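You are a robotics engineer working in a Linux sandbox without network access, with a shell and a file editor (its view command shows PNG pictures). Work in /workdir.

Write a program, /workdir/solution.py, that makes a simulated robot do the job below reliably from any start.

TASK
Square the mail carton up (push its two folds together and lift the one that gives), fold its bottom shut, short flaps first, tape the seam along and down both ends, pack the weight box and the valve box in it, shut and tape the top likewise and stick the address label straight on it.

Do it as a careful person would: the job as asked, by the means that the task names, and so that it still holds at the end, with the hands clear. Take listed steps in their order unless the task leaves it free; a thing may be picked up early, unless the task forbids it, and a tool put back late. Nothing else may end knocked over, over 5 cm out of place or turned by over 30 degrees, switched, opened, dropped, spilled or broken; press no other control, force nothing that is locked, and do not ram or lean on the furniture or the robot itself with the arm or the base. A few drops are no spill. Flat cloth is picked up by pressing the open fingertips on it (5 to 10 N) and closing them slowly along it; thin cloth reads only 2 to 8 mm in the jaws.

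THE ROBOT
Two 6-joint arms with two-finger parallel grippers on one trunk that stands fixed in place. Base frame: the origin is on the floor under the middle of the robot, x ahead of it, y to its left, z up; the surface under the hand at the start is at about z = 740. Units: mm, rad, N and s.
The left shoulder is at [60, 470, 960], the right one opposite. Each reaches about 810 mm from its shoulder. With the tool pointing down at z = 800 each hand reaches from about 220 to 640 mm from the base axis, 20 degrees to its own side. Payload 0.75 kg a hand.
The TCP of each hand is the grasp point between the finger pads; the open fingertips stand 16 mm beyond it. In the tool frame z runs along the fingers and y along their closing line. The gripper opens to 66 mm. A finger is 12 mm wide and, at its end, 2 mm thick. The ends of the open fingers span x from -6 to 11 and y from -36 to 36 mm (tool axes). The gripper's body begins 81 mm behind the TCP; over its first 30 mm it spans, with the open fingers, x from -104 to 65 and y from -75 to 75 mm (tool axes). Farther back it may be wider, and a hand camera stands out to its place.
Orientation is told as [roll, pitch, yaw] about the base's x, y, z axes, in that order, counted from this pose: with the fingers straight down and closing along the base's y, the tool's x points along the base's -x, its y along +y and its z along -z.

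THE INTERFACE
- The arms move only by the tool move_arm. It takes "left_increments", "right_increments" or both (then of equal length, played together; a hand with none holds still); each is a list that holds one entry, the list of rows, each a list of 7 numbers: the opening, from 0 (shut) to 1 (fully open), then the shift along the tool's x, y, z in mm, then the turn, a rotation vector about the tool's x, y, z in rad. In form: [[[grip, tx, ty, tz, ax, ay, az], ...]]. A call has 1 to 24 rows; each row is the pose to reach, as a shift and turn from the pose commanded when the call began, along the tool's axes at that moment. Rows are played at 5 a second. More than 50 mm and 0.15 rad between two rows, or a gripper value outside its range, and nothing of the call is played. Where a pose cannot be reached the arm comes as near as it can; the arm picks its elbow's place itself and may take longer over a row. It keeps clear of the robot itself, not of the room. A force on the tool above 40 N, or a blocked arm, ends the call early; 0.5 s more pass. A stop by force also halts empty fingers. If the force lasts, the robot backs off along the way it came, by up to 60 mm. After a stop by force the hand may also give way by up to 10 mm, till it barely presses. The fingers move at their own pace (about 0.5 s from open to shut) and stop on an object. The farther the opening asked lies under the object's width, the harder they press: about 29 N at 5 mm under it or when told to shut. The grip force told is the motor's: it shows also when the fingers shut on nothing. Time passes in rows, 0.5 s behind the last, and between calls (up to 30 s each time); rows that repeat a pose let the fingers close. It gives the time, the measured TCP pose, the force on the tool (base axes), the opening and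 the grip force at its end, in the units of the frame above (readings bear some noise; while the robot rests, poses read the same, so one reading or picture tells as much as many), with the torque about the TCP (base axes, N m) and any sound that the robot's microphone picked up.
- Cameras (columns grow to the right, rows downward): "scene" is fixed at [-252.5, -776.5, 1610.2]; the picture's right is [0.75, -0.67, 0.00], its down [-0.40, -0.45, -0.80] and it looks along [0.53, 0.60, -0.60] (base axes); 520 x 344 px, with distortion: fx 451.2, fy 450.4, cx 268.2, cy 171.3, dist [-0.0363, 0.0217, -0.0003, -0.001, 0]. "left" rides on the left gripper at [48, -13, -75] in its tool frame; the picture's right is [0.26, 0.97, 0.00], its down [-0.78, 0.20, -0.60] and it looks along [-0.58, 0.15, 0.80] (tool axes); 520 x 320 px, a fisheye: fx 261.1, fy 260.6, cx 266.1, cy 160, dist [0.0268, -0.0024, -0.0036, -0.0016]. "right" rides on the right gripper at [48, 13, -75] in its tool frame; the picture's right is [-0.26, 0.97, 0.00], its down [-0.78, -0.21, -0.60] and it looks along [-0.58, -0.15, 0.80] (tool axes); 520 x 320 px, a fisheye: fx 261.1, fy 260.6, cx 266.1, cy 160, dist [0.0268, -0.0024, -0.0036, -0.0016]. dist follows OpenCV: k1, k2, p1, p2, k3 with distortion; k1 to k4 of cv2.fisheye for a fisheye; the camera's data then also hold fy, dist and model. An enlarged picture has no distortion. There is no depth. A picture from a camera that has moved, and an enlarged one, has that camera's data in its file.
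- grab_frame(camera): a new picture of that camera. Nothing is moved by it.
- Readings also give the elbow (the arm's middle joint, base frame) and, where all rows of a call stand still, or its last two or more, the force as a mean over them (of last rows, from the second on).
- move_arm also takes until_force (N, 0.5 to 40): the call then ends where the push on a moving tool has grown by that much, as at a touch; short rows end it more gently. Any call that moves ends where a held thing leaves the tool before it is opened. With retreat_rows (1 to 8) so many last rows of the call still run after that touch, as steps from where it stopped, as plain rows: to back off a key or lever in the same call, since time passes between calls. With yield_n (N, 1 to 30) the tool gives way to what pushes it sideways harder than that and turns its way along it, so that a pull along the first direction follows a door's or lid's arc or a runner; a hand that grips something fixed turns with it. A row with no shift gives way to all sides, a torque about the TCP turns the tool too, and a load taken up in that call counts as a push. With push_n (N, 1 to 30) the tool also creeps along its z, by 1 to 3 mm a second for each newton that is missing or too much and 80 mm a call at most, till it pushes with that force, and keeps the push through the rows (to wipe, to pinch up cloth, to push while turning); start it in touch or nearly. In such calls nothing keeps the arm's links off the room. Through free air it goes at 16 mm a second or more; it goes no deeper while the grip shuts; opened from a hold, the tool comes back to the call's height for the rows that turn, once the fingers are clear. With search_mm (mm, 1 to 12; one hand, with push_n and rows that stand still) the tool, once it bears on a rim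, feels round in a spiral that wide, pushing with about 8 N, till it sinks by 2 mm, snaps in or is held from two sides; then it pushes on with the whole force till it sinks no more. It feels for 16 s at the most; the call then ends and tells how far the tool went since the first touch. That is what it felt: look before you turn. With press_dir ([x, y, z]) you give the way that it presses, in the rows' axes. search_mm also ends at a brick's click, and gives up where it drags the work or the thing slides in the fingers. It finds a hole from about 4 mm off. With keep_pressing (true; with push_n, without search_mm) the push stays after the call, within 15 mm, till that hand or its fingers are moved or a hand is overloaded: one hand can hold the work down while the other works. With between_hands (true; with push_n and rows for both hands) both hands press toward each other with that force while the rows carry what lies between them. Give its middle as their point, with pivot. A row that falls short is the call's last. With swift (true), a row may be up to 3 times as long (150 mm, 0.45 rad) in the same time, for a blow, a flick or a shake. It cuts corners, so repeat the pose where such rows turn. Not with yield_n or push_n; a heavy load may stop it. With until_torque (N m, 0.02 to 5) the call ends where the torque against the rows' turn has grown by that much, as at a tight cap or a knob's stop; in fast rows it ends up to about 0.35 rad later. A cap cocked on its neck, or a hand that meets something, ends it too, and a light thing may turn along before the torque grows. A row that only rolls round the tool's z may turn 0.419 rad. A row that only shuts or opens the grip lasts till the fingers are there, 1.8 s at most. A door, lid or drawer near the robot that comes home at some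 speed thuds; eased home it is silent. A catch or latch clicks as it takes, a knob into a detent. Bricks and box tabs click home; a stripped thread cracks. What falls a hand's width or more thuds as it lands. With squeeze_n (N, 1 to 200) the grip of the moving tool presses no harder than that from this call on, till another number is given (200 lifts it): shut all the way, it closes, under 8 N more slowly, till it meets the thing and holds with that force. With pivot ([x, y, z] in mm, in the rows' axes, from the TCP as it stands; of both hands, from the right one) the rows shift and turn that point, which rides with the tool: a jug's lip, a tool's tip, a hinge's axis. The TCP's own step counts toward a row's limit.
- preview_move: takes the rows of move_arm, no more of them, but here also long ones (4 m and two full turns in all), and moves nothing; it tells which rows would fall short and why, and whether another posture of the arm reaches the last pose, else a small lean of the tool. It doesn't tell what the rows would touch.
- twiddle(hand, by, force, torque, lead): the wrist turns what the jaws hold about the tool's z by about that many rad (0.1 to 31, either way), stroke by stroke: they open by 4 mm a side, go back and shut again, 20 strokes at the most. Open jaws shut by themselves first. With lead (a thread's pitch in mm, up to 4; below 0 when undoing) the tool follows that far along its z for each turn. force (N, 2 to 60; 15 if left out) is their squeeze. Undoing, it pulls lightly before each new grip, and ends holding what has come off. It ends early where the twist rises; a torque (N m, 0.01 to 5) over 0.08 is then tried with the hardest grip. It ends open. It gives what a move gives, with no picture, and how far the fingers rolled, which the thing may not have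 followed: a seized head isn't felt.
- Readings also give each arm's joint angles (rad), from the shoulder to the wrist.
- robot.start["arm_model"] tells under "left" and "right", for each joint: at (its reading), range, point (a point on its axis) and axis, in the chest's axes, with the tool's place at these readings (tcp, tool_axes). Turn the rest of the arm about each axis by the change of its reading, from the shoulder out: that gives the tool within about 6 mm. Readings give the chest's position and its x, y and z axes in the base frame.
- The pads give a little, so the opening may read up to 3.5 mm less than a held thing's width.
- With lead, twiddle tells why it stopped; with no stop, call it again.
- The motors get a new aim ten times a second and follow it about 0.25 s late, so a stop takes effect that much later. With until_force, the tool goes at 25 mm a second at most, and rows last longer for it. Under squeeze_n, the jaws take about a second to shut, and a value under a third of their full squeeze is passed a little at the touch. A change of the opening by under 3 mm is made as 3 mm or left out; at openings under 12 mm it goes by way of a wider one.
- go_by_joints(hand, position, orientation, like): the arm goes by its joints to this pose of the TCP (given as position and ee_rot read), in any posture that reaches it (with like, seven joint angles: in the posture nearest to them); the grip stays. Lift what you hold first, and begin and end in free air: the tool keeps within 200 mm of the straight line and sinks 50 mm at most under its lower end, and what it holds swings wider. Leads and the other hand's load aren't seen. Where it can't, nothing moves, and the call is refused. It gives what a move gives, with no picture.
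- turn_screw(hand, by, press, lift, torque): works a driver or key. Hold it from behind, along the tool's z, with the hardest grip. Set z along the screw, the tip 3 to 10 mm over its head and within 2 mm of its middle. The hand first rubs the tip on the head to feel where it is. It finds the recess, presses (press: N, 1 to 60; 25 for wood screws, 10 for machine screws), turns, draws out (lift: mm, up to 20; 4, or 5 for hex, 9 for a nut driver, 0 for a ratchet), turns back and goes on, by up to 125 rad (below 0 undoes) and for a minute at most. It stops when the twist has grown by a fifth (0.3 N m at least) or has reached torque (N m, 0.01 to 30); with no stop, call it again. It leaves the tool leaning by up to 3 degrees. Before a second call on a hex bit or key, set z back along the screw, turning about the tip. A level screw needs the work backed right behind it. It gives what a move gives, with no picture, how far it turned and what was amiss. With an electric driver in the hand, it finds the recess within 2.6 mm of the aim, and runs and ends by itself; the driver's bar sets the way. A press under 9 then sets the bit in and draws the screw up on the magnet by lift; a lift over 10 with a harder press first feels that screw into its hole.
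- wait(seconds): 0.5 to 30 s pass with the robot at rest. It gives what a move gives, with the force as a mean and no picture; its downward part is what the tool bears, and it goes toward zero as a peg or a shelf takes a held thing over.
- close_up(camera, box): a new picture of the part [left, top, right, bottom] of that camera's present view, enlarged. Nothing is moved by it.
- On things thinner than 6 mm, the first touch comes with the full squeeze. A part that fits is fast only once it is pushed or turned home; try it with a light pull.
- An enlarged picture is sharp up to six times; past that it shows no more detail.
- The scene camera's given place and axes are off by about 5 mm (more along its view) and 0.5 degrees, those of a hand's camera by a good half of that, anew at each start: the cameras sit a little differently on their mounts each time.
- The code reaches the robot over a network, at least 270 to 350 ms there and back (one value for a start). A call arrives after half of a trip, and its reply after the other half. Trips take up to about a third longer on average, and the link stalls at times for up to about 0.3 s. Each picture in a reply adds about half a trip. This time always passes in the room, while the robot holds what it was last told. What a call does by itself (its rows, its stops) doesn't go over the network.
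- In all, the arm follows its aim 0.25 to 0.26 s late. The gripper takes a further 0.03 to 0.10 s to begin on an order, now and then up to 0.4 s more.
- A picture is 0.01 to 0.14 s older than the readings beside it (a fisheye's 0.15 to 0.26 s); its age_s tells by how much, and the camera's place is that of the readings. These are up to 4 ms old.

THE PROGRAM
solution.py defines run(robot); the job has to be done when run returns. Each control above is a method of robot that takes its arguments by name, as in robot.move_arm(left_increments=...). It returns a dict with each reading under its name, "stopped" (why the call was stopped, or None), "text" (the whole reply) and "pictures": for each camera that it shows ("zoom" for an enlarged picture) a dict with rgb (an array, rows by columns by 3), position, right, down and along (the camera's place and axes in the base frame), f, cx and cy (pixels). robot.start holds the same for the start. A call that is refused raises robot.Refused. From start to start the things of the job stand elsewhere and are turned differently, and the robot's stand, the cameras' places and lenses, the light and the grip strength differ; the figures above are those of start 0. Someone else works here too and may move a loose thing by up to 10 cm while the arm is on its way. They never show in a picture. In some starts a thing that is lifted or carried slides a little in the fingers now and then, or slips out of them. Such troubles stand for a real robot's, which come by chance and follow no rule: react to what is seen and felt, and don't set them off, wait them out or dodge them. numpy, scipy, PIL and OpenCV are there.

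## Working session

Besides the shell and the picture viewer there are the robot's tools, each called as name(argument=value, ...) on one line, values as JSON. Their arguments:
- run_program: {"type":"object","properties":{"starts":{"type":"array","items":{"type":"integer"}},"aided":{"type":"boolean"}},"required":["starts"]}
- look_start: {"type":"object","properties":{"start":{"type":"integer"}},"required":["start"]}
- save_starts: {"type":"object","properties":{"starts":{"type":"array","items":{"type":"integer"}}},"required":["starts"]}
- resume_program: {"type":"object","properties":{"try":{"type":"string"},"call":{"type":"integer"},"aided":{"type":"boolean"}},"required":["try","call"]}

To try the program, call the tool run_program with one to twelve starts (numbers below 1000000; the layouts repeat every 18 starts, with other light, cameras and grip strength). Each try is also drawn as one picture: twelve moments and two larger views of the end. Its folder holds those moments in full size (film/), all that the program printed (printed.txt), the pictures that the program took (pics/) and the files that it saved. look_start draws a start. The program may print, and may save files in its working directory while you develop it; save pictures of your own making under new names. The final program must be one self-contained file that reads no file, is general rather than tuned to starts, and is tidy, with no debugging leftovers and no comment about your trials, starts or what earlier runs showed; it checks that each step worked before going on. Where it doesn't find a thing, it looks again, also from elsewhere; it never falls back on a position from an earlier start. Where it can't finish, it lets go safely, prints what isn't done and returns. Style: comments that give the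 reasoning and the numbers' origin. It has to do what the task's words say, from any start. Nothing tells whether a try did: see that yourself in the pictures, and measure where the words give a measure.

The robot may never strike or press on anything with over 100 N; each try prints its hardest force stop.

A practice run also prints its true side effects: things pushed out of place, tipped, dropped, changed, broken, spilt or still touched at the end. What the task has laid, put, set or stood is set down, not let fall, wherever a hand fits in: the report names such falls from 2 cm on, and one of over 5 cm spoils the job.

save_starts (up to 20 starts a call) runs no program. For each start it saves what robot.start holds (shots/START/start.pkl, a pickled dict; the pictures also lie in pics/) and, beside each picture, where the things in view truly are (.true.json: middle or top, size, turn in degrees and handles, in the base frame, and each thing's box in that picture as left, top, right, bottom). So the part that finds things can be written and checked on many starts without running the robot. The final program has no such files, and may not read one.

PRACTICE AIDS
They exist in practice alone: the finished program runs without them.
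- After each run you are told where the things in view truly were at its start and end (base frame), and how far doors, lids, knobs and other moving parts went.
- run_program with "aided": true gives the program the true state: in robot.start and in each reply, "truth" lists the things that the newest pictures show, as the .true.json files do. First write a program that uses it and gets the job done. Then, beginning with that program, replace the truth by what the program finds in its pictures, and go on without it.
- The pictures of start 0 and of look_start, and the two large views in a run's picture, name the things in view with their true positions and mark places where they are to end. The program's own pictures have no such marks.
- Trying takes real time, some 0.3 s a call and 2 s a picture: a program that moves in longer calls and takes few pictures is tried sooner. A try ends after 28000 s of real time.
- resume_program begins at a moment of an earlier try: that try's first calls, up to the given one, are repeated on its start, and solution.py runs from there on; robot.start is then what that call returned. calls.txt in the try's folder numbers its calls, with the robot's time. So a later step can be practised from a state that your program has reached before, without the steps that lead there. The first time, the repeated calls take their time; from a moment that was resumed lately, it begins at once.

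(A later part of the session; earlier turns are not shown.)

run_program(starts=[97,98,99,100,101,102,104,105,106,107,108,121])

```text
start 97: the program ran to its end; ended at 1441 s after 629 calls; force stops 0; side effects: none; picture: runs/095_start97/film.png
truly, at the start (base frame, mm): mail carton middle [413.0, -110.0, 742.0], turned -93.0 degrees; weight box middle [408.0, 106.0, 758.0], turned 16.0 degrees; mail carton inside top [369.0, -108.0, 828.0], turned -93.0 degrees; valve box middle [266.0, 86.0, 760.0], turned -86.0 degrees; address label middle [528.0, 152.0, 815.0], turned -94.0 degrees; mail carton left bottom flap middle [325.0, -70.0, 749.0], turned to 0.0 degrees (shut 90.0, open 0.0); mail carton front bottom flap middle [320.0, -105.0, 742.0], turned to 0.0 degrees (shut 90.0, open 0.0); mail carton left wall middle [415.0, -75.0, 749.0], turned to 2.0 degrees (shut 90.0, open 0.0); mail carton back bottom flap middle [311.0, -275.0, 752.0], turned to 0.0 degrees (shut 90.0, open 0.0); mail carton back wall middle [405.0, -280.0, 752.0], turned to 178.0 degrees (shut 90.0, open 0.0); label feeder middle [554.0, 150.0, 777.0], turned -94.0 degrees; mail carton left top flap middle [505.0, -79.0, 749.0], turned to 0.0 degrees (shut 90.0, open 0.0); mail carton front top flap middle [507.0, -115.0, 742.0], turned to 0.0 degrees (shut 90.0, open 0.0); mail carton back top flap middle [499.0, -284.0, 752.0], turned to 0.0 degrees (shut 90.0, open 0.0)
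truly, at the end (base frame, mm): mail carton middle [490.0, -154.0, 792.0], turned -60.0 degrees; address label middle [376.0, -217.0, 845.0], turned -151.0 degrees; red tape gun middle [428.0, -549.0, 769.0], turned 23.0 degrees; mail carton right top flap middle [454.0, -266.0, 837.0], turned to 93.1 degrees (shut 90.0, open 0.0); mail carton right wall middle [475.0, -304.0, 792.0], turned to 89.3 degrees (shut 90.0, open 0.0); mail carton back top flap middle [378.0, -220.0, 843.0], turned to 90.3 degrees (shut 90.0, open 0.0); mail carton back wall middle [340.0, -241.0, 792.0], turned to 90.7 degrees (shut 90.0, open 0.0); label feeder middle [554.0, 150.0, 777.0], turned -94.0 degrees; mail carton front top flap middle [453.0, -175.0, 843.0], turned to 90.3 degrees (shut 90.0, open 0.0)
truly, parts that move: mail carton left bottom flap turns from 90 (shut) to 0 (open) degrees: 0 at the start, 0 to 147.3 on the way, 89.7 at the end; mail carton front bottom flap turns from 90 (shut) to 0 (open) degrees: 0 at the start, 0 to 90.5 on the way, 90 at the end; mail carton left wall turns from 90 (shut) to 0 (open) degrees: 2 at the start, 2 to 133.8 on the way, 89.3 at the end; mail carton back bottom flap turns from 90 (shut) to 0 (open) degrees: 0 at the start, 0 to 90.4 on the way, 90 at the end; mail carton back wall turns from 90 (shut) to 0 (open) degrees: 178 at the start, 46.2 to 178 on the way, 90.7 at the end; mail carton left top flap turns from 90 (shut) to 0 (open) degrees: 0 at the start, 0 to 147 on the way, 91.1 at the end; mail carton front top flap turns from 90 (shut) to 0 (open) degrees: 0 at the start, -39.7 to 90.4 on the way, 90.3 at the end; mail carton back top flap turns from 90 (shut) to 0 (open) degrees: 0 at the start, -42.7 to 90.4 on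 the way, 90.3 at the end
Trouble: the valve box has moved.

start 98: the program ran to its end; ended at 1435 s after 591 calls; force stops 0; side effects: none; picture: runs/095_start98/film.png
truly, at the start (base frame, mm): mail carton middle [442.0, -198.0, 742.0], turned -65.0 degrees; weight box middle [445.0, 63.0, 758.0], turned -62.0 degrees; mail carton inside top [402.0, -217.0, 828.0], turned -65.0 degrees; valve box middle [324.0, 25.0, 760.0], turned -70.0 degrees; address label middle [585.0, 51.0, 815.0], turned -75.0 degrees; mail carton left bottom flap middle [346.0, -204.0, 749.0], turned to 0.0 degrees (shut 90.0, open 0.0); mail carton front bottom flap middle [357.0, -238.0, 742.0], turned to 0.0 degrees (shut 90.0, open 0.0); mail carton left wall middle [427.0, -166.0, 749.0], turned to 2.0 degrees (shut 90.0, open 0.0); mail carton left top flap middle [509.0, -128.0, 749.0], turned to 0.0 degrees (shut 90.0, open 0.0); mail carton back bottom flap middle [429.0, -392.0, 752.0], turned to 0.0 degrees (shut 90.0, open 0.0); mail carton front top flap middle [527.0, -159.0, 742.0], turned to 0.0 degrees (shut 90.0, open 0.0); mail carton back wall middle [514.0, -352.0, 752.0], turned to 178.0 degrees (shut 90.0, open 0.0); mail carton back top flap middle [599.0, -313.0, 752.0], turned to 0.0 degrees (shut 90.0, open 0.0); label feeder middle [610.0, 58.0, 777.0], turned -75.0 degrees
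truly, at the end (base frame, mm): mail carton middle [493.0, -152.0, 792.0], turned -63.0 degrees; address label middle [378.0, -211.0, 846.0], turned -153.0 degrees; red tape gun middle [465.0, -615.0, 769.0], turned -9.0 degrees; mail carton right top flap middle [451.0, -264.0, 837.0], turned to 93.0 degrees (shut 90.0, open 0.0); mail carton right wall middle [471.0, -302.0, 792.0], turned to 88.9 degrees (shut 90.0, open 0.0); mail carton back top flap middle [378.0, -214.0, 843.0], turned to 90.3 degrees (shut 90.0, open 0.0); mail carton back wall middle [339.0, -234.0, 792.0], turned to 91.1 degrees (shut 90.0, open 0.0)
truly, parts that move: mail carton left bottom flap turns from 90 (shut) to 0 (open) degrees: 0 at the start, 0 to 147.7 on the way, 89.7 at the end; mail carton front bottom flap turns from 90 (shut) to 0 (open) degrees: 0 at the start, 0 to 90.4 on the way, 90 at the end; mail carton left wall turns from 90 (shut) to 0 (open) degrees: 2 at the start, 2 to 133.9 on the way, 88.9 at the end; mail carton left top flap turns from 90 (shut) to 0 (open) degrees: 0 at the start, 0 to 147.2 on the way, 90.7 at the end; mail carton back bottom flap turns from 90 (shut) to 0 (open) degrees: 0 at the start, 0 to 90.4 on the way, 90 at the end; mail carton front top flap turns from 90 (shut) to 0 (open) degrees: 0 at the start, -42.5 to 90.4 on the way, 90.3 at the end; mail carton back wall turns from 90 (shut) to 0 (open) degrees: 178 at the start, 46.1 to 178 on the way, 91.1 at the end; mail carton back top flap turns from 90 (shut) to 0 (open) degrees: 0 at the start, -44.2 to 90.4 on the way, 90.3 at the end

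start 99: the program ran to its end; ended at 1546 s after 646 calls; force stops 0; side effects: none; picture: runs/095_start99/film.png
truly, at the start (base frame, mm): mail carton middle [372.0, -240.0, 742.0], turned -91.0 degrees; weight box middle [263.0, 119.0, 758.0], turned -79.0 degrees; mail carton inside top [327.0, -240.0, 828.0], turned -91.0 degrees; valve box middle [293.0, -25.0, 760.0], turned 91.0 degrees; address label middle [487.0, 9.0, 815.0], turned -58.0 degrees; label feeder middle [509.0, 23.0, 777.0], turned -58.0 degrees; mail carton left wall middle [372.0, -205.0, 749.0], turned to 2.0 degrees (shut 90.0, open 0.0); mail carton left bottom flap middle [282.0, -204.0, 749.0], turned to 0.0 degrees (shut 90.0, open 0.0); mail carton front bottom flap middle [278.0, -239.0, 742.0], turned to 0.0 degrees (shut 90.0, open 0.0); mail carton left top flap middle [462.0, -206.0, 749.0], turned to 0.0 degrees (shut 90.0, open 0.0); mail carton back wall middle [370.0, -410.0, 752.0], turned to 178.0 degrees (shut 90.0, open 0.0); mail carton back bottom flap middle [276.0, -409.0, 752.0], turned to 0.0 degrees (shut 90.0, open 0.0); mail carton front top flap middle [466.0, -241.0, 742.0], turned to 0.0 degrees (shut 90.0, open 0.0); mail carton back top flap middle [464.0, -411.0, 752.0], turned to 0.0 degrees (shut 90.0, open 0.0)
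truly, at the end (base frame, mm): mail carton middle [476.0, -172.0, 792.0], turned -63.0 degrees; address label middle [359.0, -229.0, 845.0], turned -153.0 degrees; red tape gun middle [470.0, -683.0, 769.0], turned 17.0 degrees; mail carton right top flap middle [435.0, -280.0, 837.0], turned to 93.0 degrees (shut 90.0, open 0.0); mail carton right wall middle [454.0, -319.0, 792.0], turned to 90.9 degrees (shut 90.0, open 0.0); mail carton back top flap middle [359.0, -229.0, 843.0], turned to 90.3 degrees (shut 90.0, open 0.0); mail carton back wall middle [320.0, -249.0, 792.0], turned to 89.1 degrees (shut 90.0, open 0.0); mail carton front top flap middle [438.0, -192.0, 843.0], turned to 90.4 degrees (shut 90.0, open 0.0)
truly, parts that move: mail carton left wall turns from 90 (shut) to 0 (open) degrees: 2 at the start, 2 to 135 on the way, 90.9 at the end; mail carton left bottom flap turns from 90 (shut) to 0 (open) degrees: 0 at the start, 0 to 147.2 on the way, 89.7 at the end; mail carton front bottom flap turns from 90 (shut) to 0 (open) degrees: 0 at the start, -0.8 to 90.4 on the way, 90 at the end; mail carton left top flap turns from 90 (shut) to 0 (open) degrees: 0 at the start, 0 to 147.3 on the way, 91.1 at the end; mail carton back wall turns from 90 (shut) to 0 (open) degrees: 178 at the start, 45 to 178 on the way, 89.1 at the end; mail carton back bottom flap turns from 90 (shut) to 0 (open) degrees: 0 at the start, -1.1 to 90.3 on the way, 90 at the end; mail carton front top flap turns from 90 (shut) to 0 (open) degrees: 0 at the start, -40.7 to 90.4 on the way, 90.4 at the end; mail carton back top flap turns from 90 (shut) to 0 (open) degrees: 0 at the start, -43.1 to 90.4 on the way, 90.3 at the end

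start 100: the program ran to its end; ended at 1577 s after 643 calls; force stops 0; side effects: none; picture: runs/095_start100/film.png
truly, at the start (base frame, mm): weight box middle [363.0, 66.0, 758.0], turned 84.0 degrees; mail carton inside top [392.0, -174.0, 828.0], turned -112.0 degrees; valve box middle [259.0, -11.0, 760.0], turned -98.0 degrees; address label middle [487.0, 86.0, 815.0], turned -77.0 degrees; mail carton back bottom flap middle [282.0, -312.0, 752.0], turned to 0.0 degrees (shut 90.0, open 0.0); mail carton front bottom flap middle [347.0, -155.0, 742.0], turned to 0.0 degrees (shut 90.0, open 0.0); mail carton back wall middle [369.0, -348.0, 752.0], turned to 178.0 degrees (shut 90.0, open 0.0); mail carton left bottom flap middle [364.0, -124.0, 749.0], turned to 0.0 degrees (shut 90.0, open 0.0); mail carton left wall middle [447.0, -158.0, 749.0], turned to 2.0 degrees (shut 90.0, open 0.0); mail carton right bottom flap middle [272.0, -346.0, 745.0], turned to -0.0 degrees (shut 90.0, open 0.0); mail carton right wall middle [355.0, -380.0, 745.0], turned to 2.0 degrees (shut 90.0, open 0.0); mail carton back top flap middle [455.0, -384.0, 752.0], turned to 0.0 degrees (shut 90.0, open 0.0); mail carton front top flap middle [520.0, -226.0, 742.0], turned to 0.0 degrees (shut 90.0, open 0.0); mail carton left top flap middle [530.0, -193.0, 749.0], turned to 0.0 degrees (shut 90.0, open 0.0); mail carton right top flap middle [438.0, -414.0, 745.0], turned to -0.0 degrees (shut 90.0, open 0.0); label feeder middle [512.0, 92.0, 777.0], turned -77.0 degrees
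truly, at the end (base frame, mm): mail carton middle [491.0, -154.0, 792.0], turned -63.0 degrees; address label middle [375.0, -212.0, 845.0], turned -154.0 degrees; red tape gun middle [422.0, -604.0, 769.0], turned 22.0 degrees; mail carton right top flap middle [450.0, -263.0, 837.0], turned to 93.0 degrees (shut 90.0, open 0.0); mail carton right wall middle [469.0, -301.0, 792.0], turned to 90.1 degrees (shut 90.0, open 0.0); mail carton back top flap middle [375.0, -213.0, 843.0], turned to 90.4 degrees (shut 90.0, open 0.0); mail carton back wall middle [336.0, -233.0, 792.0], turned to 89.9 degrees (shut 90.0, open 0.0)
truly, parts that move: mail carton back bottom flap turns from 90 (shut) to 0 (open) degrees: 0 at the start, 0 to 90.5 on the way, 90 at the end; mail carton front bottom flap turns from 90 (shut) to 0 (open) degrees: 0 at the start, 0 to 90.5 on the way, 90 at the end; mail carton back wall turns from 90 (shut) to 0 (open) degrees: 178 at the start, 45.5 to 178 on the way, 89.9 at the end; mail carton left bottom flap turns from 90 (shut) to 0 (open) degrees: 0 at the start, 0 to 147.1 on the way, 89.7 at the end; mail carton left wall turns from 90 (shut) to 0 (open) degrees: 2 at the start, 2 to 134.5 on the way, 90.1 at the end; mail carton right bottom flap turns from 90 (shut) to 0 (open) degrees: -0 at the start, -0.1 to 152.8 on the way, 89.7 at the end; mail carton right wall turns from 90 (shut) to 0 (open) degrees: 2 at the start, 2 to 134.5 on the way, 90.1 at the end; mail carton back top flap turns from 90 (shut) to 0 (open) degrees: 0 at the start, -41.6 to 90.5 on the way, 90.4 at the end

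start 101: the program ran to its end; ended at 1376 s after 590 calls; force stops 0; side effects: none; picture: runs/095_start101/film.png
truly, at the start (base frame, mm): mail carton middle [374.0, -161.0, 742.0], turned -71.0 degrees; weight box middle [400.0, 108.0, 758.0], turned -105.0 degrees; mail carton inside top [332.0, -176.0, 828.0], turned -71.0 degrees; valve box middle [284.0, 93.0, 760.0], turned -54.0 degrees; address label middle [502.0, 154.0, 815.0], turned -82.0 degrees; mail carton back wall middle [430.0, -321.0, 752.0], turned to 178.0 degrees (shut 90.0, open 0.0); label feeder middle [528.0, 157.0, 777.0], turned -82.0 degrees; mail carton back top flap middle [519.0, -290.0, 752.0], turned to 0.0 degrees (shut 90.0, open 0.0); mail carton back bottom flap middle [342.0, -352.0, 752.0], turned to 0.0 degrees (shut 90.0, open 0.0); red tape gun middle [444.0, -579.0, 769.0], turned 13.0 degrees; mail carton front top flap middle [462.0, -130.0, 742.0], turned to 0.0 degrees (shut 90.0, open 0.0); mail carton left top flap middle [447.0, -98.0, 749.0], turned to 0.0 degrees (shut 90.0, open 0.0); mail carton left wall middle [362.0, -128.0, 749.0], turned to 2.0 degrees (shut 90.0, open 0.0); leaflet middle [710.0, -151.0, 873.0], turned -79.0 degrees; mail carton front bottom flap middle [285.0, -192.0, 742.0], turned to 0.0 degrees (shut 90.0, open 0.0); mail carton left bottom flap middle [277.0, -158.0, 749.0], turned to 0.0 degrees (shut 90.0, open 0.0)
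truly, at the end (base frame, mm): mail carton middle [496.0, -156.0, 792.0], turned -63.0 degrees; address label middle [380.0, -213.0, 845.0], turned -153.0 degrees; red tape gun middle [454.0, -585.0, 769.0], turned 11.0 degrees; mail carton right top flap middle [455.0, -264.0, 837.0], turned to 93.4 degrees (shut 90.0, open 0.0); mail carton right wall middle [474.0, -303.0, 792.0], turned to 90.7 degrees (shut 90.0, open 0.0); mail carton back top flap middle [379.0, -213.0, 843.0], turned to 90.4 degrees (shut 90.0, open 0.0); mail carton back wall middle [340.0, -233.0, 792.0], turned to 89.3 degrees (shut 90.0, open 0.0); label feeder middle [528.0, 157.0, 777.0], turned -82.0 degrees
truly, parts that move: mail carton back wall turns from 90 (shut) to 0 (open) degrees: 178 at the start, 45 to 178 on the way, 89.3 at the end; mail carton back top flap turns from 90 (shut) to 0 (open) degrees: 0 at the start, -42.2 to 90.5 on the way, 90.4 at the end; mail carton back bottom flap turns from 90 (shut) to 0 (open) degrees: 0 at the start, 0 to 90.5 on the way, 90 at the end; mail carton front top flap turns from 90 (shut) to 0 (open) degrees: 0 at the start, -41.1 to 90.5 on the way, 90.4 at the end; mail carton left top flap turns from 90 (shut) to 0 (open) degrees: 0 at the start, 0 to 147.3 on the way, 91.6 at the end; mail carton left wall turns from 90 (shut) to 0 (open) degrees: 2 at the start, 2 to 135 on the way, 90.7 at the end; mail carton front bottom flap turns from 90 (shut) to 0 (open) degrees: 0 at the start, 0 to 90.5 on the way, 90 at the end; mail carton left bottom flap turns from 90 (shut) to 0 (open) degrees: 0 at the start, 0 to 147.4 on the way, 89.7 at the end

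start 102: the program ran to its end; ended at 2702 s after 1088 calls; force stops 0; side effects: none; picture: runs/095_start102/film.png
truly, at the start (base frame, mm): weight box middle [445.0, 105.0, 758.0], turned -110.0 degrees; mail carton inside top [419.0, -115.0, 828.0], turned -92.0 degrees; valve box middle [322.0, 81.0, 760.0], turned -76.0 degrees; address label middle [576.0, 208.0, 815.0], turned -75.0 degrees; mail carton left bottom flap middle [375.0, -79.0, 749.0], turned to 0.0 degrees (shut 90.0, open 0.0); mail carton front bottom flap middle [370.0, -114.0, 742.0], turned to 0.0 degrees (shut 90.0, open 0.0); mail carton back bottom flap middle [365.0, -284.0, 752.0], turned to 0.0 degrees (shut 90.0, open 0.0); mail carton left wall middle [465.0, -82.0, 749.0], turned to 2.0 degrees (shut 90.0, open 0.0); label feeder middle [602.0, 215.0, 777.0], turned -75.0 degrees; mail carton right bottom flap middle [367.0, -319.0, 745.0], turned to -0.0 degrees (shut 90.0, open 0.0); mail carton back wall middle [458.0, -286.0, 752.0], turned to 178.0 degrees (shut 90.0, open 0.0); mail carton left top flap middle [555.0, -84.0, 749.0], turned to 0.0 degrees (shut 90.0, open 0.0); mail carton right wall middle [457.0, -322.0, 745.0], turned to 2.0 degrees (shut 90.0, open 0.0); mail carton front top flap middle [557.0, -120.0, 742.0], turned to 0.0 degrees (shut 90.0, open 0.0)
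truly, at the end (base frame, mm): mail carton middle [496.0, -150.0, 792.0], turned -61.0 degrees; address label middle [377.0, -212.0, 845.0], turned -152.0 degrees; red tape gun middle [459.0, -530.0, 769.0], turned 21.0 degrees; mail carton right top flap middle [458.0, -261.0, 837.0], turned to 93.3 degrees (shut 90.0, open 0.0); mail carton right wall middle [479.0, -299.0, 792.0], turned to 89.7 degrees (shut 90.0, open 0.0); mail carton back top flap middle [382.0, -214.0, 843.0], turned to 90.4 degrees (shut 90.0, open 0.0); mail carton back wall middle [344.0, -235.0, 792.0], turned to 90.3 degrees (shut 90.0, open 0.0); label feeder middle [602.0, 215.0, 777.0], turned -75.0 degrees
truly, parts that move: mail carton left bottom flap turns from 90 (shut) to 0 (open) degrees: 0 at the start, 0 to 147.5 on the way, 89.7 at the end; mail carton front bottom flap turns from 90 (shut) to 0 (open) degrees: 0 at the start, 0 to 90.5 on the way, 90 at the end; mail carton back bottom flap turns from 90 (shut) to 0 (open) degrees: 0 at the start, 0 to 90.6 on the way, 90 at the end; mail carton left wall turns from 90 (shut) to 0 (open) degrees: 2 at the start, 2 to 134.2 on the way, 89.7 at the end; mail carton right bottom flap turns from 90 (shut) to 0 (open) degrees: -0 at the start, -0.1 to 153.4 on the way, 89.9 at the end; mail carton back wall turns from 90 (shut) to 0 (open) degrees: 178 at the start, 45.8 to 178 on the way, 90.3 at the end; mail carton left top flap turns from 90 (shut) to 0 (open) degrees: 0 at the start, 0 to 147.6 on the way, 92 at the end; mail carton right wall turns from 90 (shut) to 0 (open) degrees: 2 at the start, 2 to 134.2 on the way, 89.7 at the end
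Trouble: the tape did not take all along.
Trouble: an arm was stopped on its way.
Trouble: an arm was stopped on its way.
Trouble: the tape did not take all along.

start 104: the program ran to its end; ended at 1538 s after 651 calls; force stops 0; side effects: none; picture: runs/095_start104/film.png
truly, at the start (base frame, mm): weight box middle [413.0, 220.0, 758.0], turned -70.0 degrees; mail carton inside top [429.0, -77.0, 828.0], turned -88.0 degrees; valve box middle [265.0, 31.0, 760.0], turned -89.0 degrees; address label middle [541.0, 166.0, 815.0], turned -106.0 degrees; mail carton front bottom flap middle [380.0, -79.0, 742.0], turned to 0.0 degrees (shut 90.0, open 0.0); mail carton left bottom flap middle [382.0, -43.0, 749.0], turned to 0.0 degrees (shut 90.0, open 0.0); mail carton back bottom flap middle [387.0, -248.0, 752.0], turned to 0.0 degrees (shut 90.0, open 0.0); mail carton right bottom flap middle [393.0, -283.0, 745.0], turned to -0.0 degrees (shut 90.0, open 0.0); mail carton left wall middle [472.0, -40.0, 749.0], turned to 2.0 degrees (shut 90.0, open 0.0); mail carton back wall middle [481.0, -245.0, 752.0], turned to 178.0 degrees (shut 90.0, open 0.0); mail carton right wall middle [482.0, -280.0, 745.0], turned to 2.0 degrees (shut 90.0, open 0.0); mail carton left top flap middle [562.0, -36.0, 749.0], turned to 0.0 degrees (shut 90.0, open 0.0); mail carton front top flap middle [568.0, -71.0, 742.0], turned to 0.0 degrees (shut 90.0, open 0.0); mail carton back top flap middle [575.0, -241.0, 752.0], turned to 0.0 degrees (shut 90.0, open 0.0); label feeder middle [566.0, 159.0, 777.0], turned -106.0 degrees; mail carton right top flap middle [572.0, -276.0, 745.0], turned to -0.0 degrees (shut 90.0, open 0.0)
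truly, at the end (base frame, mm): mail carton middle [493.0, -155.0, 792.0], turned -63.0 degrees; address label middle [454.0, -177.0, 845.0], turned -152.0 degrees; red tape gun middle [487.0, -430.0, 769.0], turned -9.0 degrees; mail carton right top flap middle [452.0, -268.0, 837.0], turned to 93.2 degrees (shut 90.0, open 0.0); mail carton right wall middle [473.0, -306.0, 792.0], turned to 87.9 degrees (shut 90.0, open 0.0); mail carton back top flap middle [380.0, -221.0, 843.0], turned to 90.3 degrees (shut 90.0, open 0.0); mail carton back wall middle [341.0, -240.0, 792.0], turned to 92.1 degrees (shut 90.0, open 0.0); label feeder middle [566.0, 158.0, 777.0], turned -106.0 degrees
truly, parts that move: mail carton front bottom flap turns from 90 (shut) to 0 (open) degrees: 0 at the start, 0 to 90.3 on the way, 90 at the end; mail carton left bottom flap turns from 90 (shut) to 0 (open) degrees: 0 at the start, 0 to 147.4 on the way, 89.7 at the end; mail carton back bottom flap turns from 90 (shut) to 0 (open) degrees: 0 at the start, 0 to 90.4 on the way, 90 at the end; mail carton right bottom flap turns from 90 (shut) to 0 (open) degrees: -0 at the start, -0 to 153.3 on the way, 89.8 at the end; mail carton left wall turns from 90 (shut) to 0 (open) degrees: 2 at the start, 2 to 133.6 on the way, 87.9 at the end; mail carton back wall turns from 90 (shut) to 0 (open) degrees: 178 at the start, 46.4 to 178 on the way, 92.1 at the end; mail carton right wall turns from 90 (shut) to 0 (open) degrees: 2 at the start, 2 to 133.6 on the way, 87.9 at the end; mail carton left top flap turns from 90 (shut) to 0 (open) degrees: 0 at the start, 0 to 147.2 on the way, 90 at the end

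start 105: the program ran to its end; ended at 1594 s after 694 calls; force stops 0; side effects: none; picture: runs/095_start105/film.png
truly, at the start (base frame, mm): mail carton middle [440.0, -15.0, 742.0], turned -90.0 degrees; weight box middle [448.0, 301.0, 758.0], turned 141.0 degrees; mail carton inside top [395.0, -15.0, 828.0], turned -90.0 degrees; valve box middle [328.0, 313.0, 760.0], turned 105.0 degrees; address label middle [565.0, 230.0, 815.0], turned -90.0 degrees; mail carton front bottom flap middle [346.0, -15.0, 742.0], turned to 0.0 degrees (shut 90.0, open 0.0); mail carton left bottom flap middle [350.0, 20.0, 749.0], turned to 0.0 degrees (shut 90.0, open 0.0); mail carton back bottom flap middle [346.0, -185.0, 752.0], turned to 0.0 degrees (shut 90.0, open 0.0); label feeder middle [591.0, 230.0, 777.0], turned -90.0 degrees; mail carton left wall middle [440.0, 20.0, 749.0], turned to 2.0 degrees (shut 90.0, open 0.0); mail carton back wall middle [440.0, -185.0, 752.0], turned to 178.0 degrees (shut 90.0, open 0.0); mail carton left top flap middle [530.0, 20.0, 749.0], turned to 0.0 degrees (shut 90.0, open 0.0); mail carton front top flap middle [534.0, -15.0, 742.0], turned to 0.0 degrees (shut 90.0, open 0.0); mail carton back top flap middle [534.0, -185.0, 752.0], turned to 0.0 degrees (shut 90.0, open 0.0)
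truly, at the end (base frame, mm): mail carton middle [499.0, -156.0, 792.0], turned -61.0 degrees; address label middle [460.0, -177.0, 845.0], turned -151.0 degrees; red tape gun middle [421.0, -478.0, 769.0], turned 9.0 degrees; mail carton right top flap middle [461.0, -267.0, 837.0], turned to 93.1 degrees (shut 90.0, open 0.0); mail carton right wall middle [481.0, -305.0, 792.0], turned to 89.6 degrees (shut 90.0, open 0.0); mail carton back top flap middle [385.0, -219.0, 843.0], turned to 90.3 degrees (shut 90.0, open 0.0); mail carton back wall middle [347.0, -240.0, 792.0], turned to 90.4 degrees (shut 90.0, open 0.0); label feeder middle [591.0, 230.0, 777.0], turned -90.0 degrees
truly, parts that move: mail carton front bottom flap turns from 90 (shut) to 0 (open) degrees: 0 at the start, 0 to 90.5 on the way, 90 at the end; mail carton left bottom flap turns from 90 (shut) to 0 (open) degrees: 0 at the start, 0 to 147 on the way, 89.7 at the end; mail carton back bottom flap turns from 90 (shut) to 0 (open) degrees: 0 at the start, 0 to 90.5 on the way, 90 at the end; mail carton left wall turns from 90 (shut) to 0 (open) degrees: 2 at the start, 2 to 131.9 on the way, 89.6 at the end; mail carton back wall turns from 90 (shut) to 0 (open) degrees: 178 at the start, 48.1 to 178 on the way, 90.4 at the end; mail carton left top flap turns from 90 (shut) to 0 (open) degrees: 0 at the start, 0 to 147.2 on the way, 91.8 at the end; mail carton front top flap turns from 90 (shut) to 0 (open) degrees: 0 at the start, -41.6 to 90.4 on the way, 90.4 at the end; mail carton back top flap turns from 90 (shut) to 0 (open) degrees: 0 at the start, -41.5 to 90.5 on the way, 90.3 at the end
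Trouble: the weight box has moved.

start 106: the program ran to its end; ended at 1458 s after 641 calls; force stops 0; side effects: none; picture: runs/095_start106/film.png
truly, at the start (base frame, mm): mail carton middle [447.0, -146.0, 742.0], turned -59.0 degrees; weight box middle [490.0, 116.0, 758.0], turned 75.0 degrees; mail carton inside top [409.0, -169.0, 828.0], turned -59.0 degrees; valve box middle [373.0, 102.0, 760.0], turned -76.0 degrees; address label middle [654.0, 144.0, 815.0], turned -92.0 degrees; mail carton front bottom flap middle [367.0, -194.0, 742.0], turned to 0.0 degrees (shut 90.0, open 0.0); mail carton left bottom flap middle [352.0, -162.0, 749.0], turned to 0.0 degrees (shut 90.0, open 0.0); mail carton left wall middle [429.0, -116.0, 749.0], turned to 2.0 degrees (shut 90.0, open 0.0); mail carton back bottom flap middle [454.0, -340.0, 752.0], turned to 0.0 degrees (shut 90.0, open 0.0); mail carton back wall middle [535.0, -292.0, 752.0], turned to 178.0 degrees (shut 90.0, open 0.0); mail carton left top flap middle [506.0, -70.0, 749.0], turned to 0.0 degrees (shut 90.0, open 0.0); mail carton front top flap middle [528.0, -98.0, 742.0], turned to 0.0 degrees (shut 90.0, open 0.0); mail carton back top flap middle [615.0, -243.0, 752.0], turned to 0.0 degrees (shut 90.0, open 0.0); red tape gun middle [570.0, -545.0, 769.0], turned -13.0 degrees
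truly, at the end (base frame, mm): mail carton middle [492.0, -151.0, 792.0], turned -61.0 degrees; address label middle [381.0, -212.0, 845.0], turned -151.0 degrees; mail carton right top flap middle [455.0, -262.0, 837.0], turned to 93.2 degrees (shut 90.0, open 0.0); red tape gun middle [571.0, -547.0, 769.0], turned -18.0 degrees; mail carton right wall middle [476.0, -300.0, 792.0], turned to 90.1 degrees (shut 90.0, open 0.0); mail carton back top flap middle [378.0, -215.0, 843.0], turned to 90.4 degrees (shut 90.0, open 0.0); mail carton back wall middle [340.0, -236.0, 792.0], turned to 89.9 degrees (shut 90.0, open 0.0)
truly, parts that move: mail carton front bottom flap turns from 90 (shut) to 0 (open) degrees: 0 at the start, 0 to 90.6 on the way, 90.3 at the end; mail carton left bottom flap turns from 90 (shut) to 0 (open) degrees: 0 at the start, 0 to 147.6 on the way, 89.7 at the end; mail carton left wall turns from 90 (shut) to 0 (open) degrees: 2 at the start, 2 to 134 on the way, 90.1 at the end; mail carton back bottom flap turns from 90 (shut) to 0 (open) degrees: 0 at the start, 0 to 90.6 on the way, 90 at the end; mail carton back wall turns from 90 (shut) to 0 (open) degrees: 178 at the start, 46 to 178 on the way, 89.9 at the end; mail carton left top flap turns from 90 (shut) to 0 (open) degrees: 0 at the start, 0 to 147 on the way, 91.9 at the end; mail carton front top flap turns from 90 (shut) to 0 (open) degrees: 0 at the start, -40.5 to 90.5 on the way, 90.4 at the end; mail carton back top flap turns from 90 (shut) to 0 (open) degrees: 0 at the start, -43.5 to 90.5 on the way, 90.4 at the end

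start 107: the program ran to its end; ended at 1553 s after 678 calls; force stops 0; side effects: none; picture: runs/095_start107/film.png
truly, at the start (base frame, mm): mail carton middle [381.0, -145.0, 742.0], turned -53.0 degrees; weight box middle [376.0, 64.0, 758.0], turned 58.0 degrees; mail carton inside top [345.0, -172.0, 828.0], turned -53.0 degrees; valve box middle [257.0, 77.0, 760.0], turned 102.0 degrees; address label middle [541.0, 78.0, 815.0], turned -89.0 degrees; mail carton back bottom flap middle [407.0, -337.0, 752.0], turned to 0.0 degrees (shut 90.0, open 0.0); mail carton back wall middle [483.0, -281.0, 752.0], turned to 178.0 degrees (shut 90.0, open 0.0); mail carton front bottom flap middle [306.0, -201.0, 742.0], turned to 0.0 degrees (shut 90.0, open 0.0); mail carton left bottom flap middle [288.0, -170.0, 749.0], turned to 0.0 degrees (shut 90.0, open 0.0); mail carton left wall middle [360.0, -117.0, 749.0], turned to 2.0 degrees (shut 90.0, open 0.0); mail carton back top flap middle [558.0, -226.0, 752.0], turned to 0.0 degrees (shut 90.0, open 0.0); mail carton front top flap middle [457.0, -89.0, 742.0], turned to 0.0 degrees (shut 90.0, open 0.0); mail carton left top flap middle [433.0, -63.0, 749.0], turned to 0.0 degrees (shut 90.0, open 0.0); label feeder middle [567.0, 79.0, 777.0], turned -89.0 degrees; red tape gun middle [477.0, -543.0, 769.0], turned 37.0 degrees; leaflet middle [796.0, -254.0, 873.0], turned -82.0 degrees
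truly, at the end (base frame, mm): mail carton middle [494.0, -157.0, 792.0], turned -62.0 degrees; address label middle [377.0, -217.0, 845.0], turned -154.0 degrees; red tape gun middle [486.0, -544.0, 769.0], turned 36.0 degrees; mail carton right top flap middle [453.0, -268.0, 837.0], turned to 93.0 degrees (shut 90.0, open 0.0); mail carton right wall middle [474.0, -306.0, 792.0], turned to 89.3 degrees (shut 90.0, open 0.0); mail carton back top flap middle [379.0, -219.0, 843.0], turned to 90.3 degrees (shut 90.0, open 0.0); mail carton back wall middle [341.0, -239.0, 792.0], turned to 90.7 degrees (shut 90.0, open 0.0)
truly, parts that move: mail carton back bottom flap turns from 90 (shut) to 0 (open) degrees: 0 at the start, 0 to 90.5 on the way, 90 at the end; mail carton back wall turns from 90 (shut) to 0 (open) degrees: 178 at the start, 45 to 178 on the way, 90.7 at the end; mail carton front bottom flap turns from 90 (shut) to 0 (open) degrees: 0 at the start, 0 to 90.5 on the way, 90 at the end; mail carton left bottom flap turns from 90 (shut) to 0 (open) degrees: 0 at the start, 0 to 147.3 on the way, 89.7 at the end; mail carton left wall turns from 90 (shut) to 0 (open) degrees: 2 at the start, 2 to 135 on the way, 89.3 at the end; mail carton back top flap turns from 90 (shut) to 0 (open) degrees: 0 at the start, -44.7 to 90.4 on the way, 90.3 at the end; mail carton front top flap turns from 90 (shut) to 0 (open) degrees: 0 at the start, -41.3 to 90.4 on the way, 90.3 at the end; mail carton left top flap turns from 90 (shut) to 0 (open) degrees: 0 at the start, 0 to 147 on the way, 91.1 at the end
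Trouble: the valve box has moved.

start 108: the program ran to its end; ended at 1378 s after 570 calls; force stops 0; side effects: none; picture: runs/095_start108/film.png
truly, at the start (base frame, mm): mail carton middle [361.0, -46.0, 742.0], turned -85.0 degrees; weight box middle [398.0, 185.0, 758.0], turned 102.0 degrees; mail carton inside top [316.0, -50.0, 828.0], turned -85.0 degrees; valve box middle [276.0, 158.0, 760.0], turned -118.0 degrees; address label middle [548.0, 103.0, 815.0], turned -57.0 degrees; mail carton left wall middle [358.0, -11.0, 749.0], turned to 2.0 degrees (shut 90.0, open 0.0); mail carton front bottom flap middle [267.0, -54.0, 742.0], turned to 0.0 degrees (shut 90.0, open 0.0); mail carton back wall middle [374.0, -216.0, 752.0], turned to 178.0 degrees (shut 90.0, open 0.0); mail carton left bottom flap middle [268.0, -19.0, 749.0], turned to 0.0 degrees (shut 90.0, open 0.0); mail carton back bottom flap middle [280.0, -223.0, 752.0], turned to 0.0 degrees (shut 90.0, open 0.0); mail carton front top flap middle [454.0, -39.0, 742.0], turned to 0.0 degrees (shut 90.0, open 0.0); mail carton left top flap middle [447.0, -4.0, 749.0], turned to 0.0 degrees (shut 90.0, open 0.0); mail carton back top flap middle [468.0, -208.0, 752.0], turned to 0.0 degrees (shut 90.0, open 0.0); label feeder middle [570.0, 117.0, 777.0], turned -57.0 degrees
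truly, at the end (base frame, mm): mail carton middle [489.0, -163.0, 792.0], turned -65.0 degrees; address label middle [375.0, -214.0, 845.0], turned -155.0 degrees; red tape gun middle [471.0, -499.0, 769.0], turned 23.0 degrees; mail carton right top flap middle [444.0, -272.0, 837.0], turned to 93.1 degrees (shut 90.0, open 0.0); mail carton right wall middle [463.0, -311.0, 792.0], turned to 89.1 degrees (shut 90.0, open 0.0); mail carton back top flap middle [372.0, -220.0, 843.0], turned to 90.4 degrees (shut 90.0, open 0.0); mail carton back wall middle [333.0, -239.0, 792.0], turned to 90.9 degrees (shut 90.0, open 0.0); mail carton front top flap middle [450.0, -181.0, 843.0], turned to 90.3 degrees (shut 90.0, open 0.0)
truly, parts that move: mail carton left wall turns from 90 (shut) to 0 (open) degrees: 2 at the start, 2 to 135 on the way, 89.1 at the end; mail carton front bottom flap turns from 90 (shut) to 0 (open) degrees: 0 at the start, 0 to 90.5 on the way, 90 at the end; mail carton back wall turns from 90 (shut) to 0 (open) degrees: 178 at the start, 45 to 178 on the way, 90.9 at the end; mail carton left bottom flap turns from 90 (shut) to 0 (open) degrees: 0 at the start, 0 to 146.9 on the way, 89.7 at the end; mail carton back bottom flap turns from 90 (shut) to 0 (open) degrees: 0 at the start, -0.3 to 90.5 on the way, 90 at the end; mail carton front top flap turns from 90 (shut) to 0 (open) degrees: 0 at the start, -45 to 90.4 on the way, 90.3 at the end; mail carton left top flap turns from 90 (shut) to 0 (open) degrees: 0 at the start, 0 to 146.8 on the way, 91.2 at the end; mail carton back top flap turns from 90 (shut) to 0 (open) degrees: 0 at the start, -44.8 to 90.4 on the way, 90.4 at the end

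start 121: the program ran to its end; ended at 1737 s after 711 calls; force stops 0; side effects: none; picture: runs/095_start121/film.png
truly, at the start (base frame, mm): mail carton middle [414.0, 18.0, 742.0], turned -109.0 degrees; weight box middle [336.0, 238.0, 758.0], turned -97.0 degrees; mail carton inside top [372.0, 32.0, 828.0], turned -109.0 degrees; valve box middle [222.0, 144.0, 760.0], turned -97.0 degrees; address label middle [439.0, 237.0, 815.0], turned -67.0 degrees; mail carton back wall middle [360.0, -143.0, 752.0], turned to 178.0 degrees (shut 90.0, open 0.0); mail carton back bottom flap middle [271.0, -113.0, 752.0], turned to 0.0 degrees (shut 90.0, open 0.0); label feeder middle [463.0, 247.0, 777.0], turned -67.0 degrees; mail carton front bottom flap middle [325.0, 48.0, 742.0], turned to 0.0 degrees (shut 90.0, open 0.0); mail carton left wall middle [425.0, 52.0, 749.0], turned to 2.0 degrees (shut 90.0, open 0.0); mail carton left bottom flap middle [340.0, 80.0, 749.0], turned to 0.0 degrees (shut 90.0, open 0.0); mail carton back top flap middle [449.0, -173.0, 752.0], turned to 0.0 degrees (shut 90.0, open 0.0); mail carton front top flap middle [503.0, -12.0, 742.0], turned to 0.0 degrees (shut 90.0, open 0.0); mail carton left top flap middle [510.0, 23.0, 749.0], turned to 0.0 degrees (shut 90.0, open 0.0); red tape gun middle [337.0, -403.0, 769.0], turned 17.0 degrees; leaflet middle [750.0, -130.0, 873.0], turned -91.0 degrees
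truly, at the end (base frame, mm): mail carton middle [481.0, -119.0, 792.0], turned -61.0 degrees; address label middle [438.0, -141.0, 845.0], turned -152.0 degrees; red tape gun middle [337.0, -403.0, 769.0], turned 16.0 degrees; label feeder middle [463.0, 247.0, 777.0], turned -67.0 degrees; mail carton right top flap middle [443.0, -228.0, 837.0], turned to 93.2 degrees (shut 90.0, open 0.0); mail carton right wall middle [462.0, -266.0, 792.0], turned to 91.1 degrees (shut 90.0, open 0.0); mail carton back top flap middle [365.0, -178.0, 843.0], turned to 90.3 degrees (shut 90.0, open 0.0); mail carton back wall middle [327.0, -199.0, 792.0], turned to 88.9 degrees (shut 90.0, open 0.0)
truly, parts that move: mail carton back wall turns from 90 (shut) to 0 (open) degrees: 178 at the start, 46.1 to 178 on the way, 88.9 at the end; mail carton back bottom flap turns from 90 (shut) to 0 (open) degrees: 0 at the start, 0 to 90.4 on the way, 90 at the end; mail carton front bottom flap turns from 90 (shut) to 0 (open) degrees: 0 at the start, 0 to 90.5 on the way, 90 at the end; mail carton left wall turns from 90 (shut) to 0 (open) degrees: 2 at the start, 2 to 133.9 on the way, 91.1 at the end; mail carton left bottom flap turns from 90 (shut) to 0 (open) degrees: 0 at the start, 0 to 147.1 on the way, 89.7 at the end; mail carton back top flap turns from 90 (shut) to 0 (open) degrees: 0 at the start, -43.7 to 90.4 on the way, 90.3 at the end; mail carton front top flap turns from 90 (shut) to 0 (open) degrees: 0 at the start, -41.2 to 90.4 on the way, 90.4 at the end; mail carton left top flap turns from 90 (shut) to 0 (open) degrees: 0 at the start, 0 to 147.4 on the way, 91.1 at the end
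```

```bash
cd /workdir; ls runs | tail -20; cat tools/mont.py; ls runs/095_start102; ls runs/095_start102/pics | tail -20; cat runs/095_start102/printed.txt | tail -60
```

```text
093_start95
093_start96
094_start83
094_start84
094_start86
094_start87
094_start89
094_start95
095_start100
095_start101
095_start102
095_start104
095_start105
095_start106
095_start107
095_start108
095_start121
095_start97
095_start98
095_start99
import sys,glob
from PIL import Image,ImageDraw
d=sys.argv[1]; names=sys.argv[3:]; cols=int(sys.argv[2])
ims=[]
for n in names:
    for f in sorted(glob.glob(f'{d}/pics/{n}*.png')):
        im=Image.open(f).convert('RGB'); im.thumbnail((400,300)); ImageDraw.Draw(im).text((3,3),f.split('/')[-1],fill=(255,0,255)); ims.append(im)
rows=(len(ims)+cols-1)//cols; h=max(i.size[1] for i in ims)
M=Image.new('RGB',(400*cols,h*rows))
for i,im in enumerate(ims): M.paste(im,(400*(i%cols),h*(i//cols)))
M.save('/tmp/m.png')
calls.txt
film
film.png
pics
printed.txt
solution.py
974_right.json
974_right.png
977_left.json
977_left.png
978_right.json
978_right.png
979_zoom.json
979_zoom.png
982_left.json
982_left.png
983_right.json
983_right.png
984_zoom.json
984_zoom.png
997_left.json
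997_left.png
998_right.json
998_right.png
999_zoom.json
999_zoom.png
Trouble: the tape did not take all along.
Trouble: an arm was stopped on its way.
Trouble: an arm was stopped on its way.
Trouble: the tape did not take all along.
```

```bash
cd /workdir; wc solution.py; md5sum solution.py; ls runs/095_start97; grep -n -i "stop" runs/095_start102/calls.txt | head -40
```

```text
  2344  15207 116667 solution.py
35f77c74a1bf9e5618456aedc77fe40d  solution.py
calls.txt
film
film.png
pics
printed.txt
solution.py
```

View /workdir/runs/095_start102/film.png

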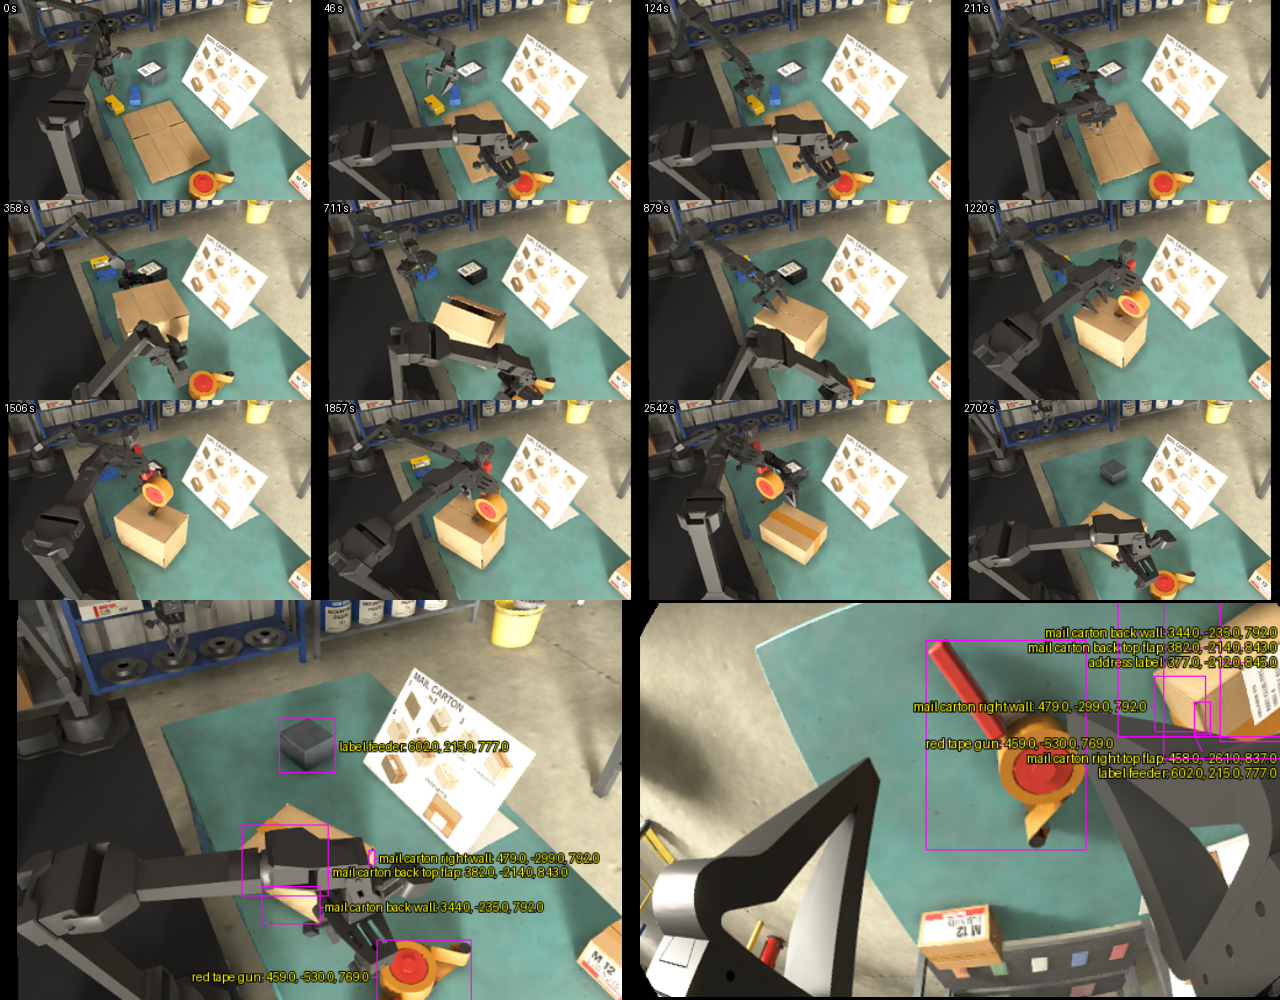

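```bash
cd /workdir; head -5 runs/095_start102/calls.txt | cut -c1-300; wc -l runs/095_start*/calls.txt; ls runs/095_start102/film; grep -n "was stopped on its way" solution.py; md5sum runs/095_start102/solution.py
```

```text
1 3.0 s move_arm
2 7.8 s move_arm
3 8.2 s grab_frame
4 13.3 s move_arm
5 13.6 s grab_frame
   643 runs/095_start100/calls.txt
   590 runs/095_start101/calls.txt
  1088 runs/095_start102/calls.txt
   651 runs/095_start104/calls.txt
   694 runs/095_start105/calls.txt
   641 runs/095_start106/calls.txt
   678 runs/095_start107/calls.txt
   570 runs/095_start108/calls.txt
   711 runs/095_start121/calls.txt
   629 runs/095_start97/calls.txt
   591 runs/095_start98/calls.txt
   646 runs/095_start99/calls.txt
  8132 total
00_0s.png
01_46s.png
02_124s.png
03_211s.png
04_358s.png
05_711s.png
06_879s.png
07_1220s.png
08_1506s.png
09_1857s.png
10_2542s.png
11_2702s.png
285:            raise Trouble('an arm was stopped on its way')
35f77c74a1bf9e5618456aedc77fe40d  runs/095_start102/solution.py
```

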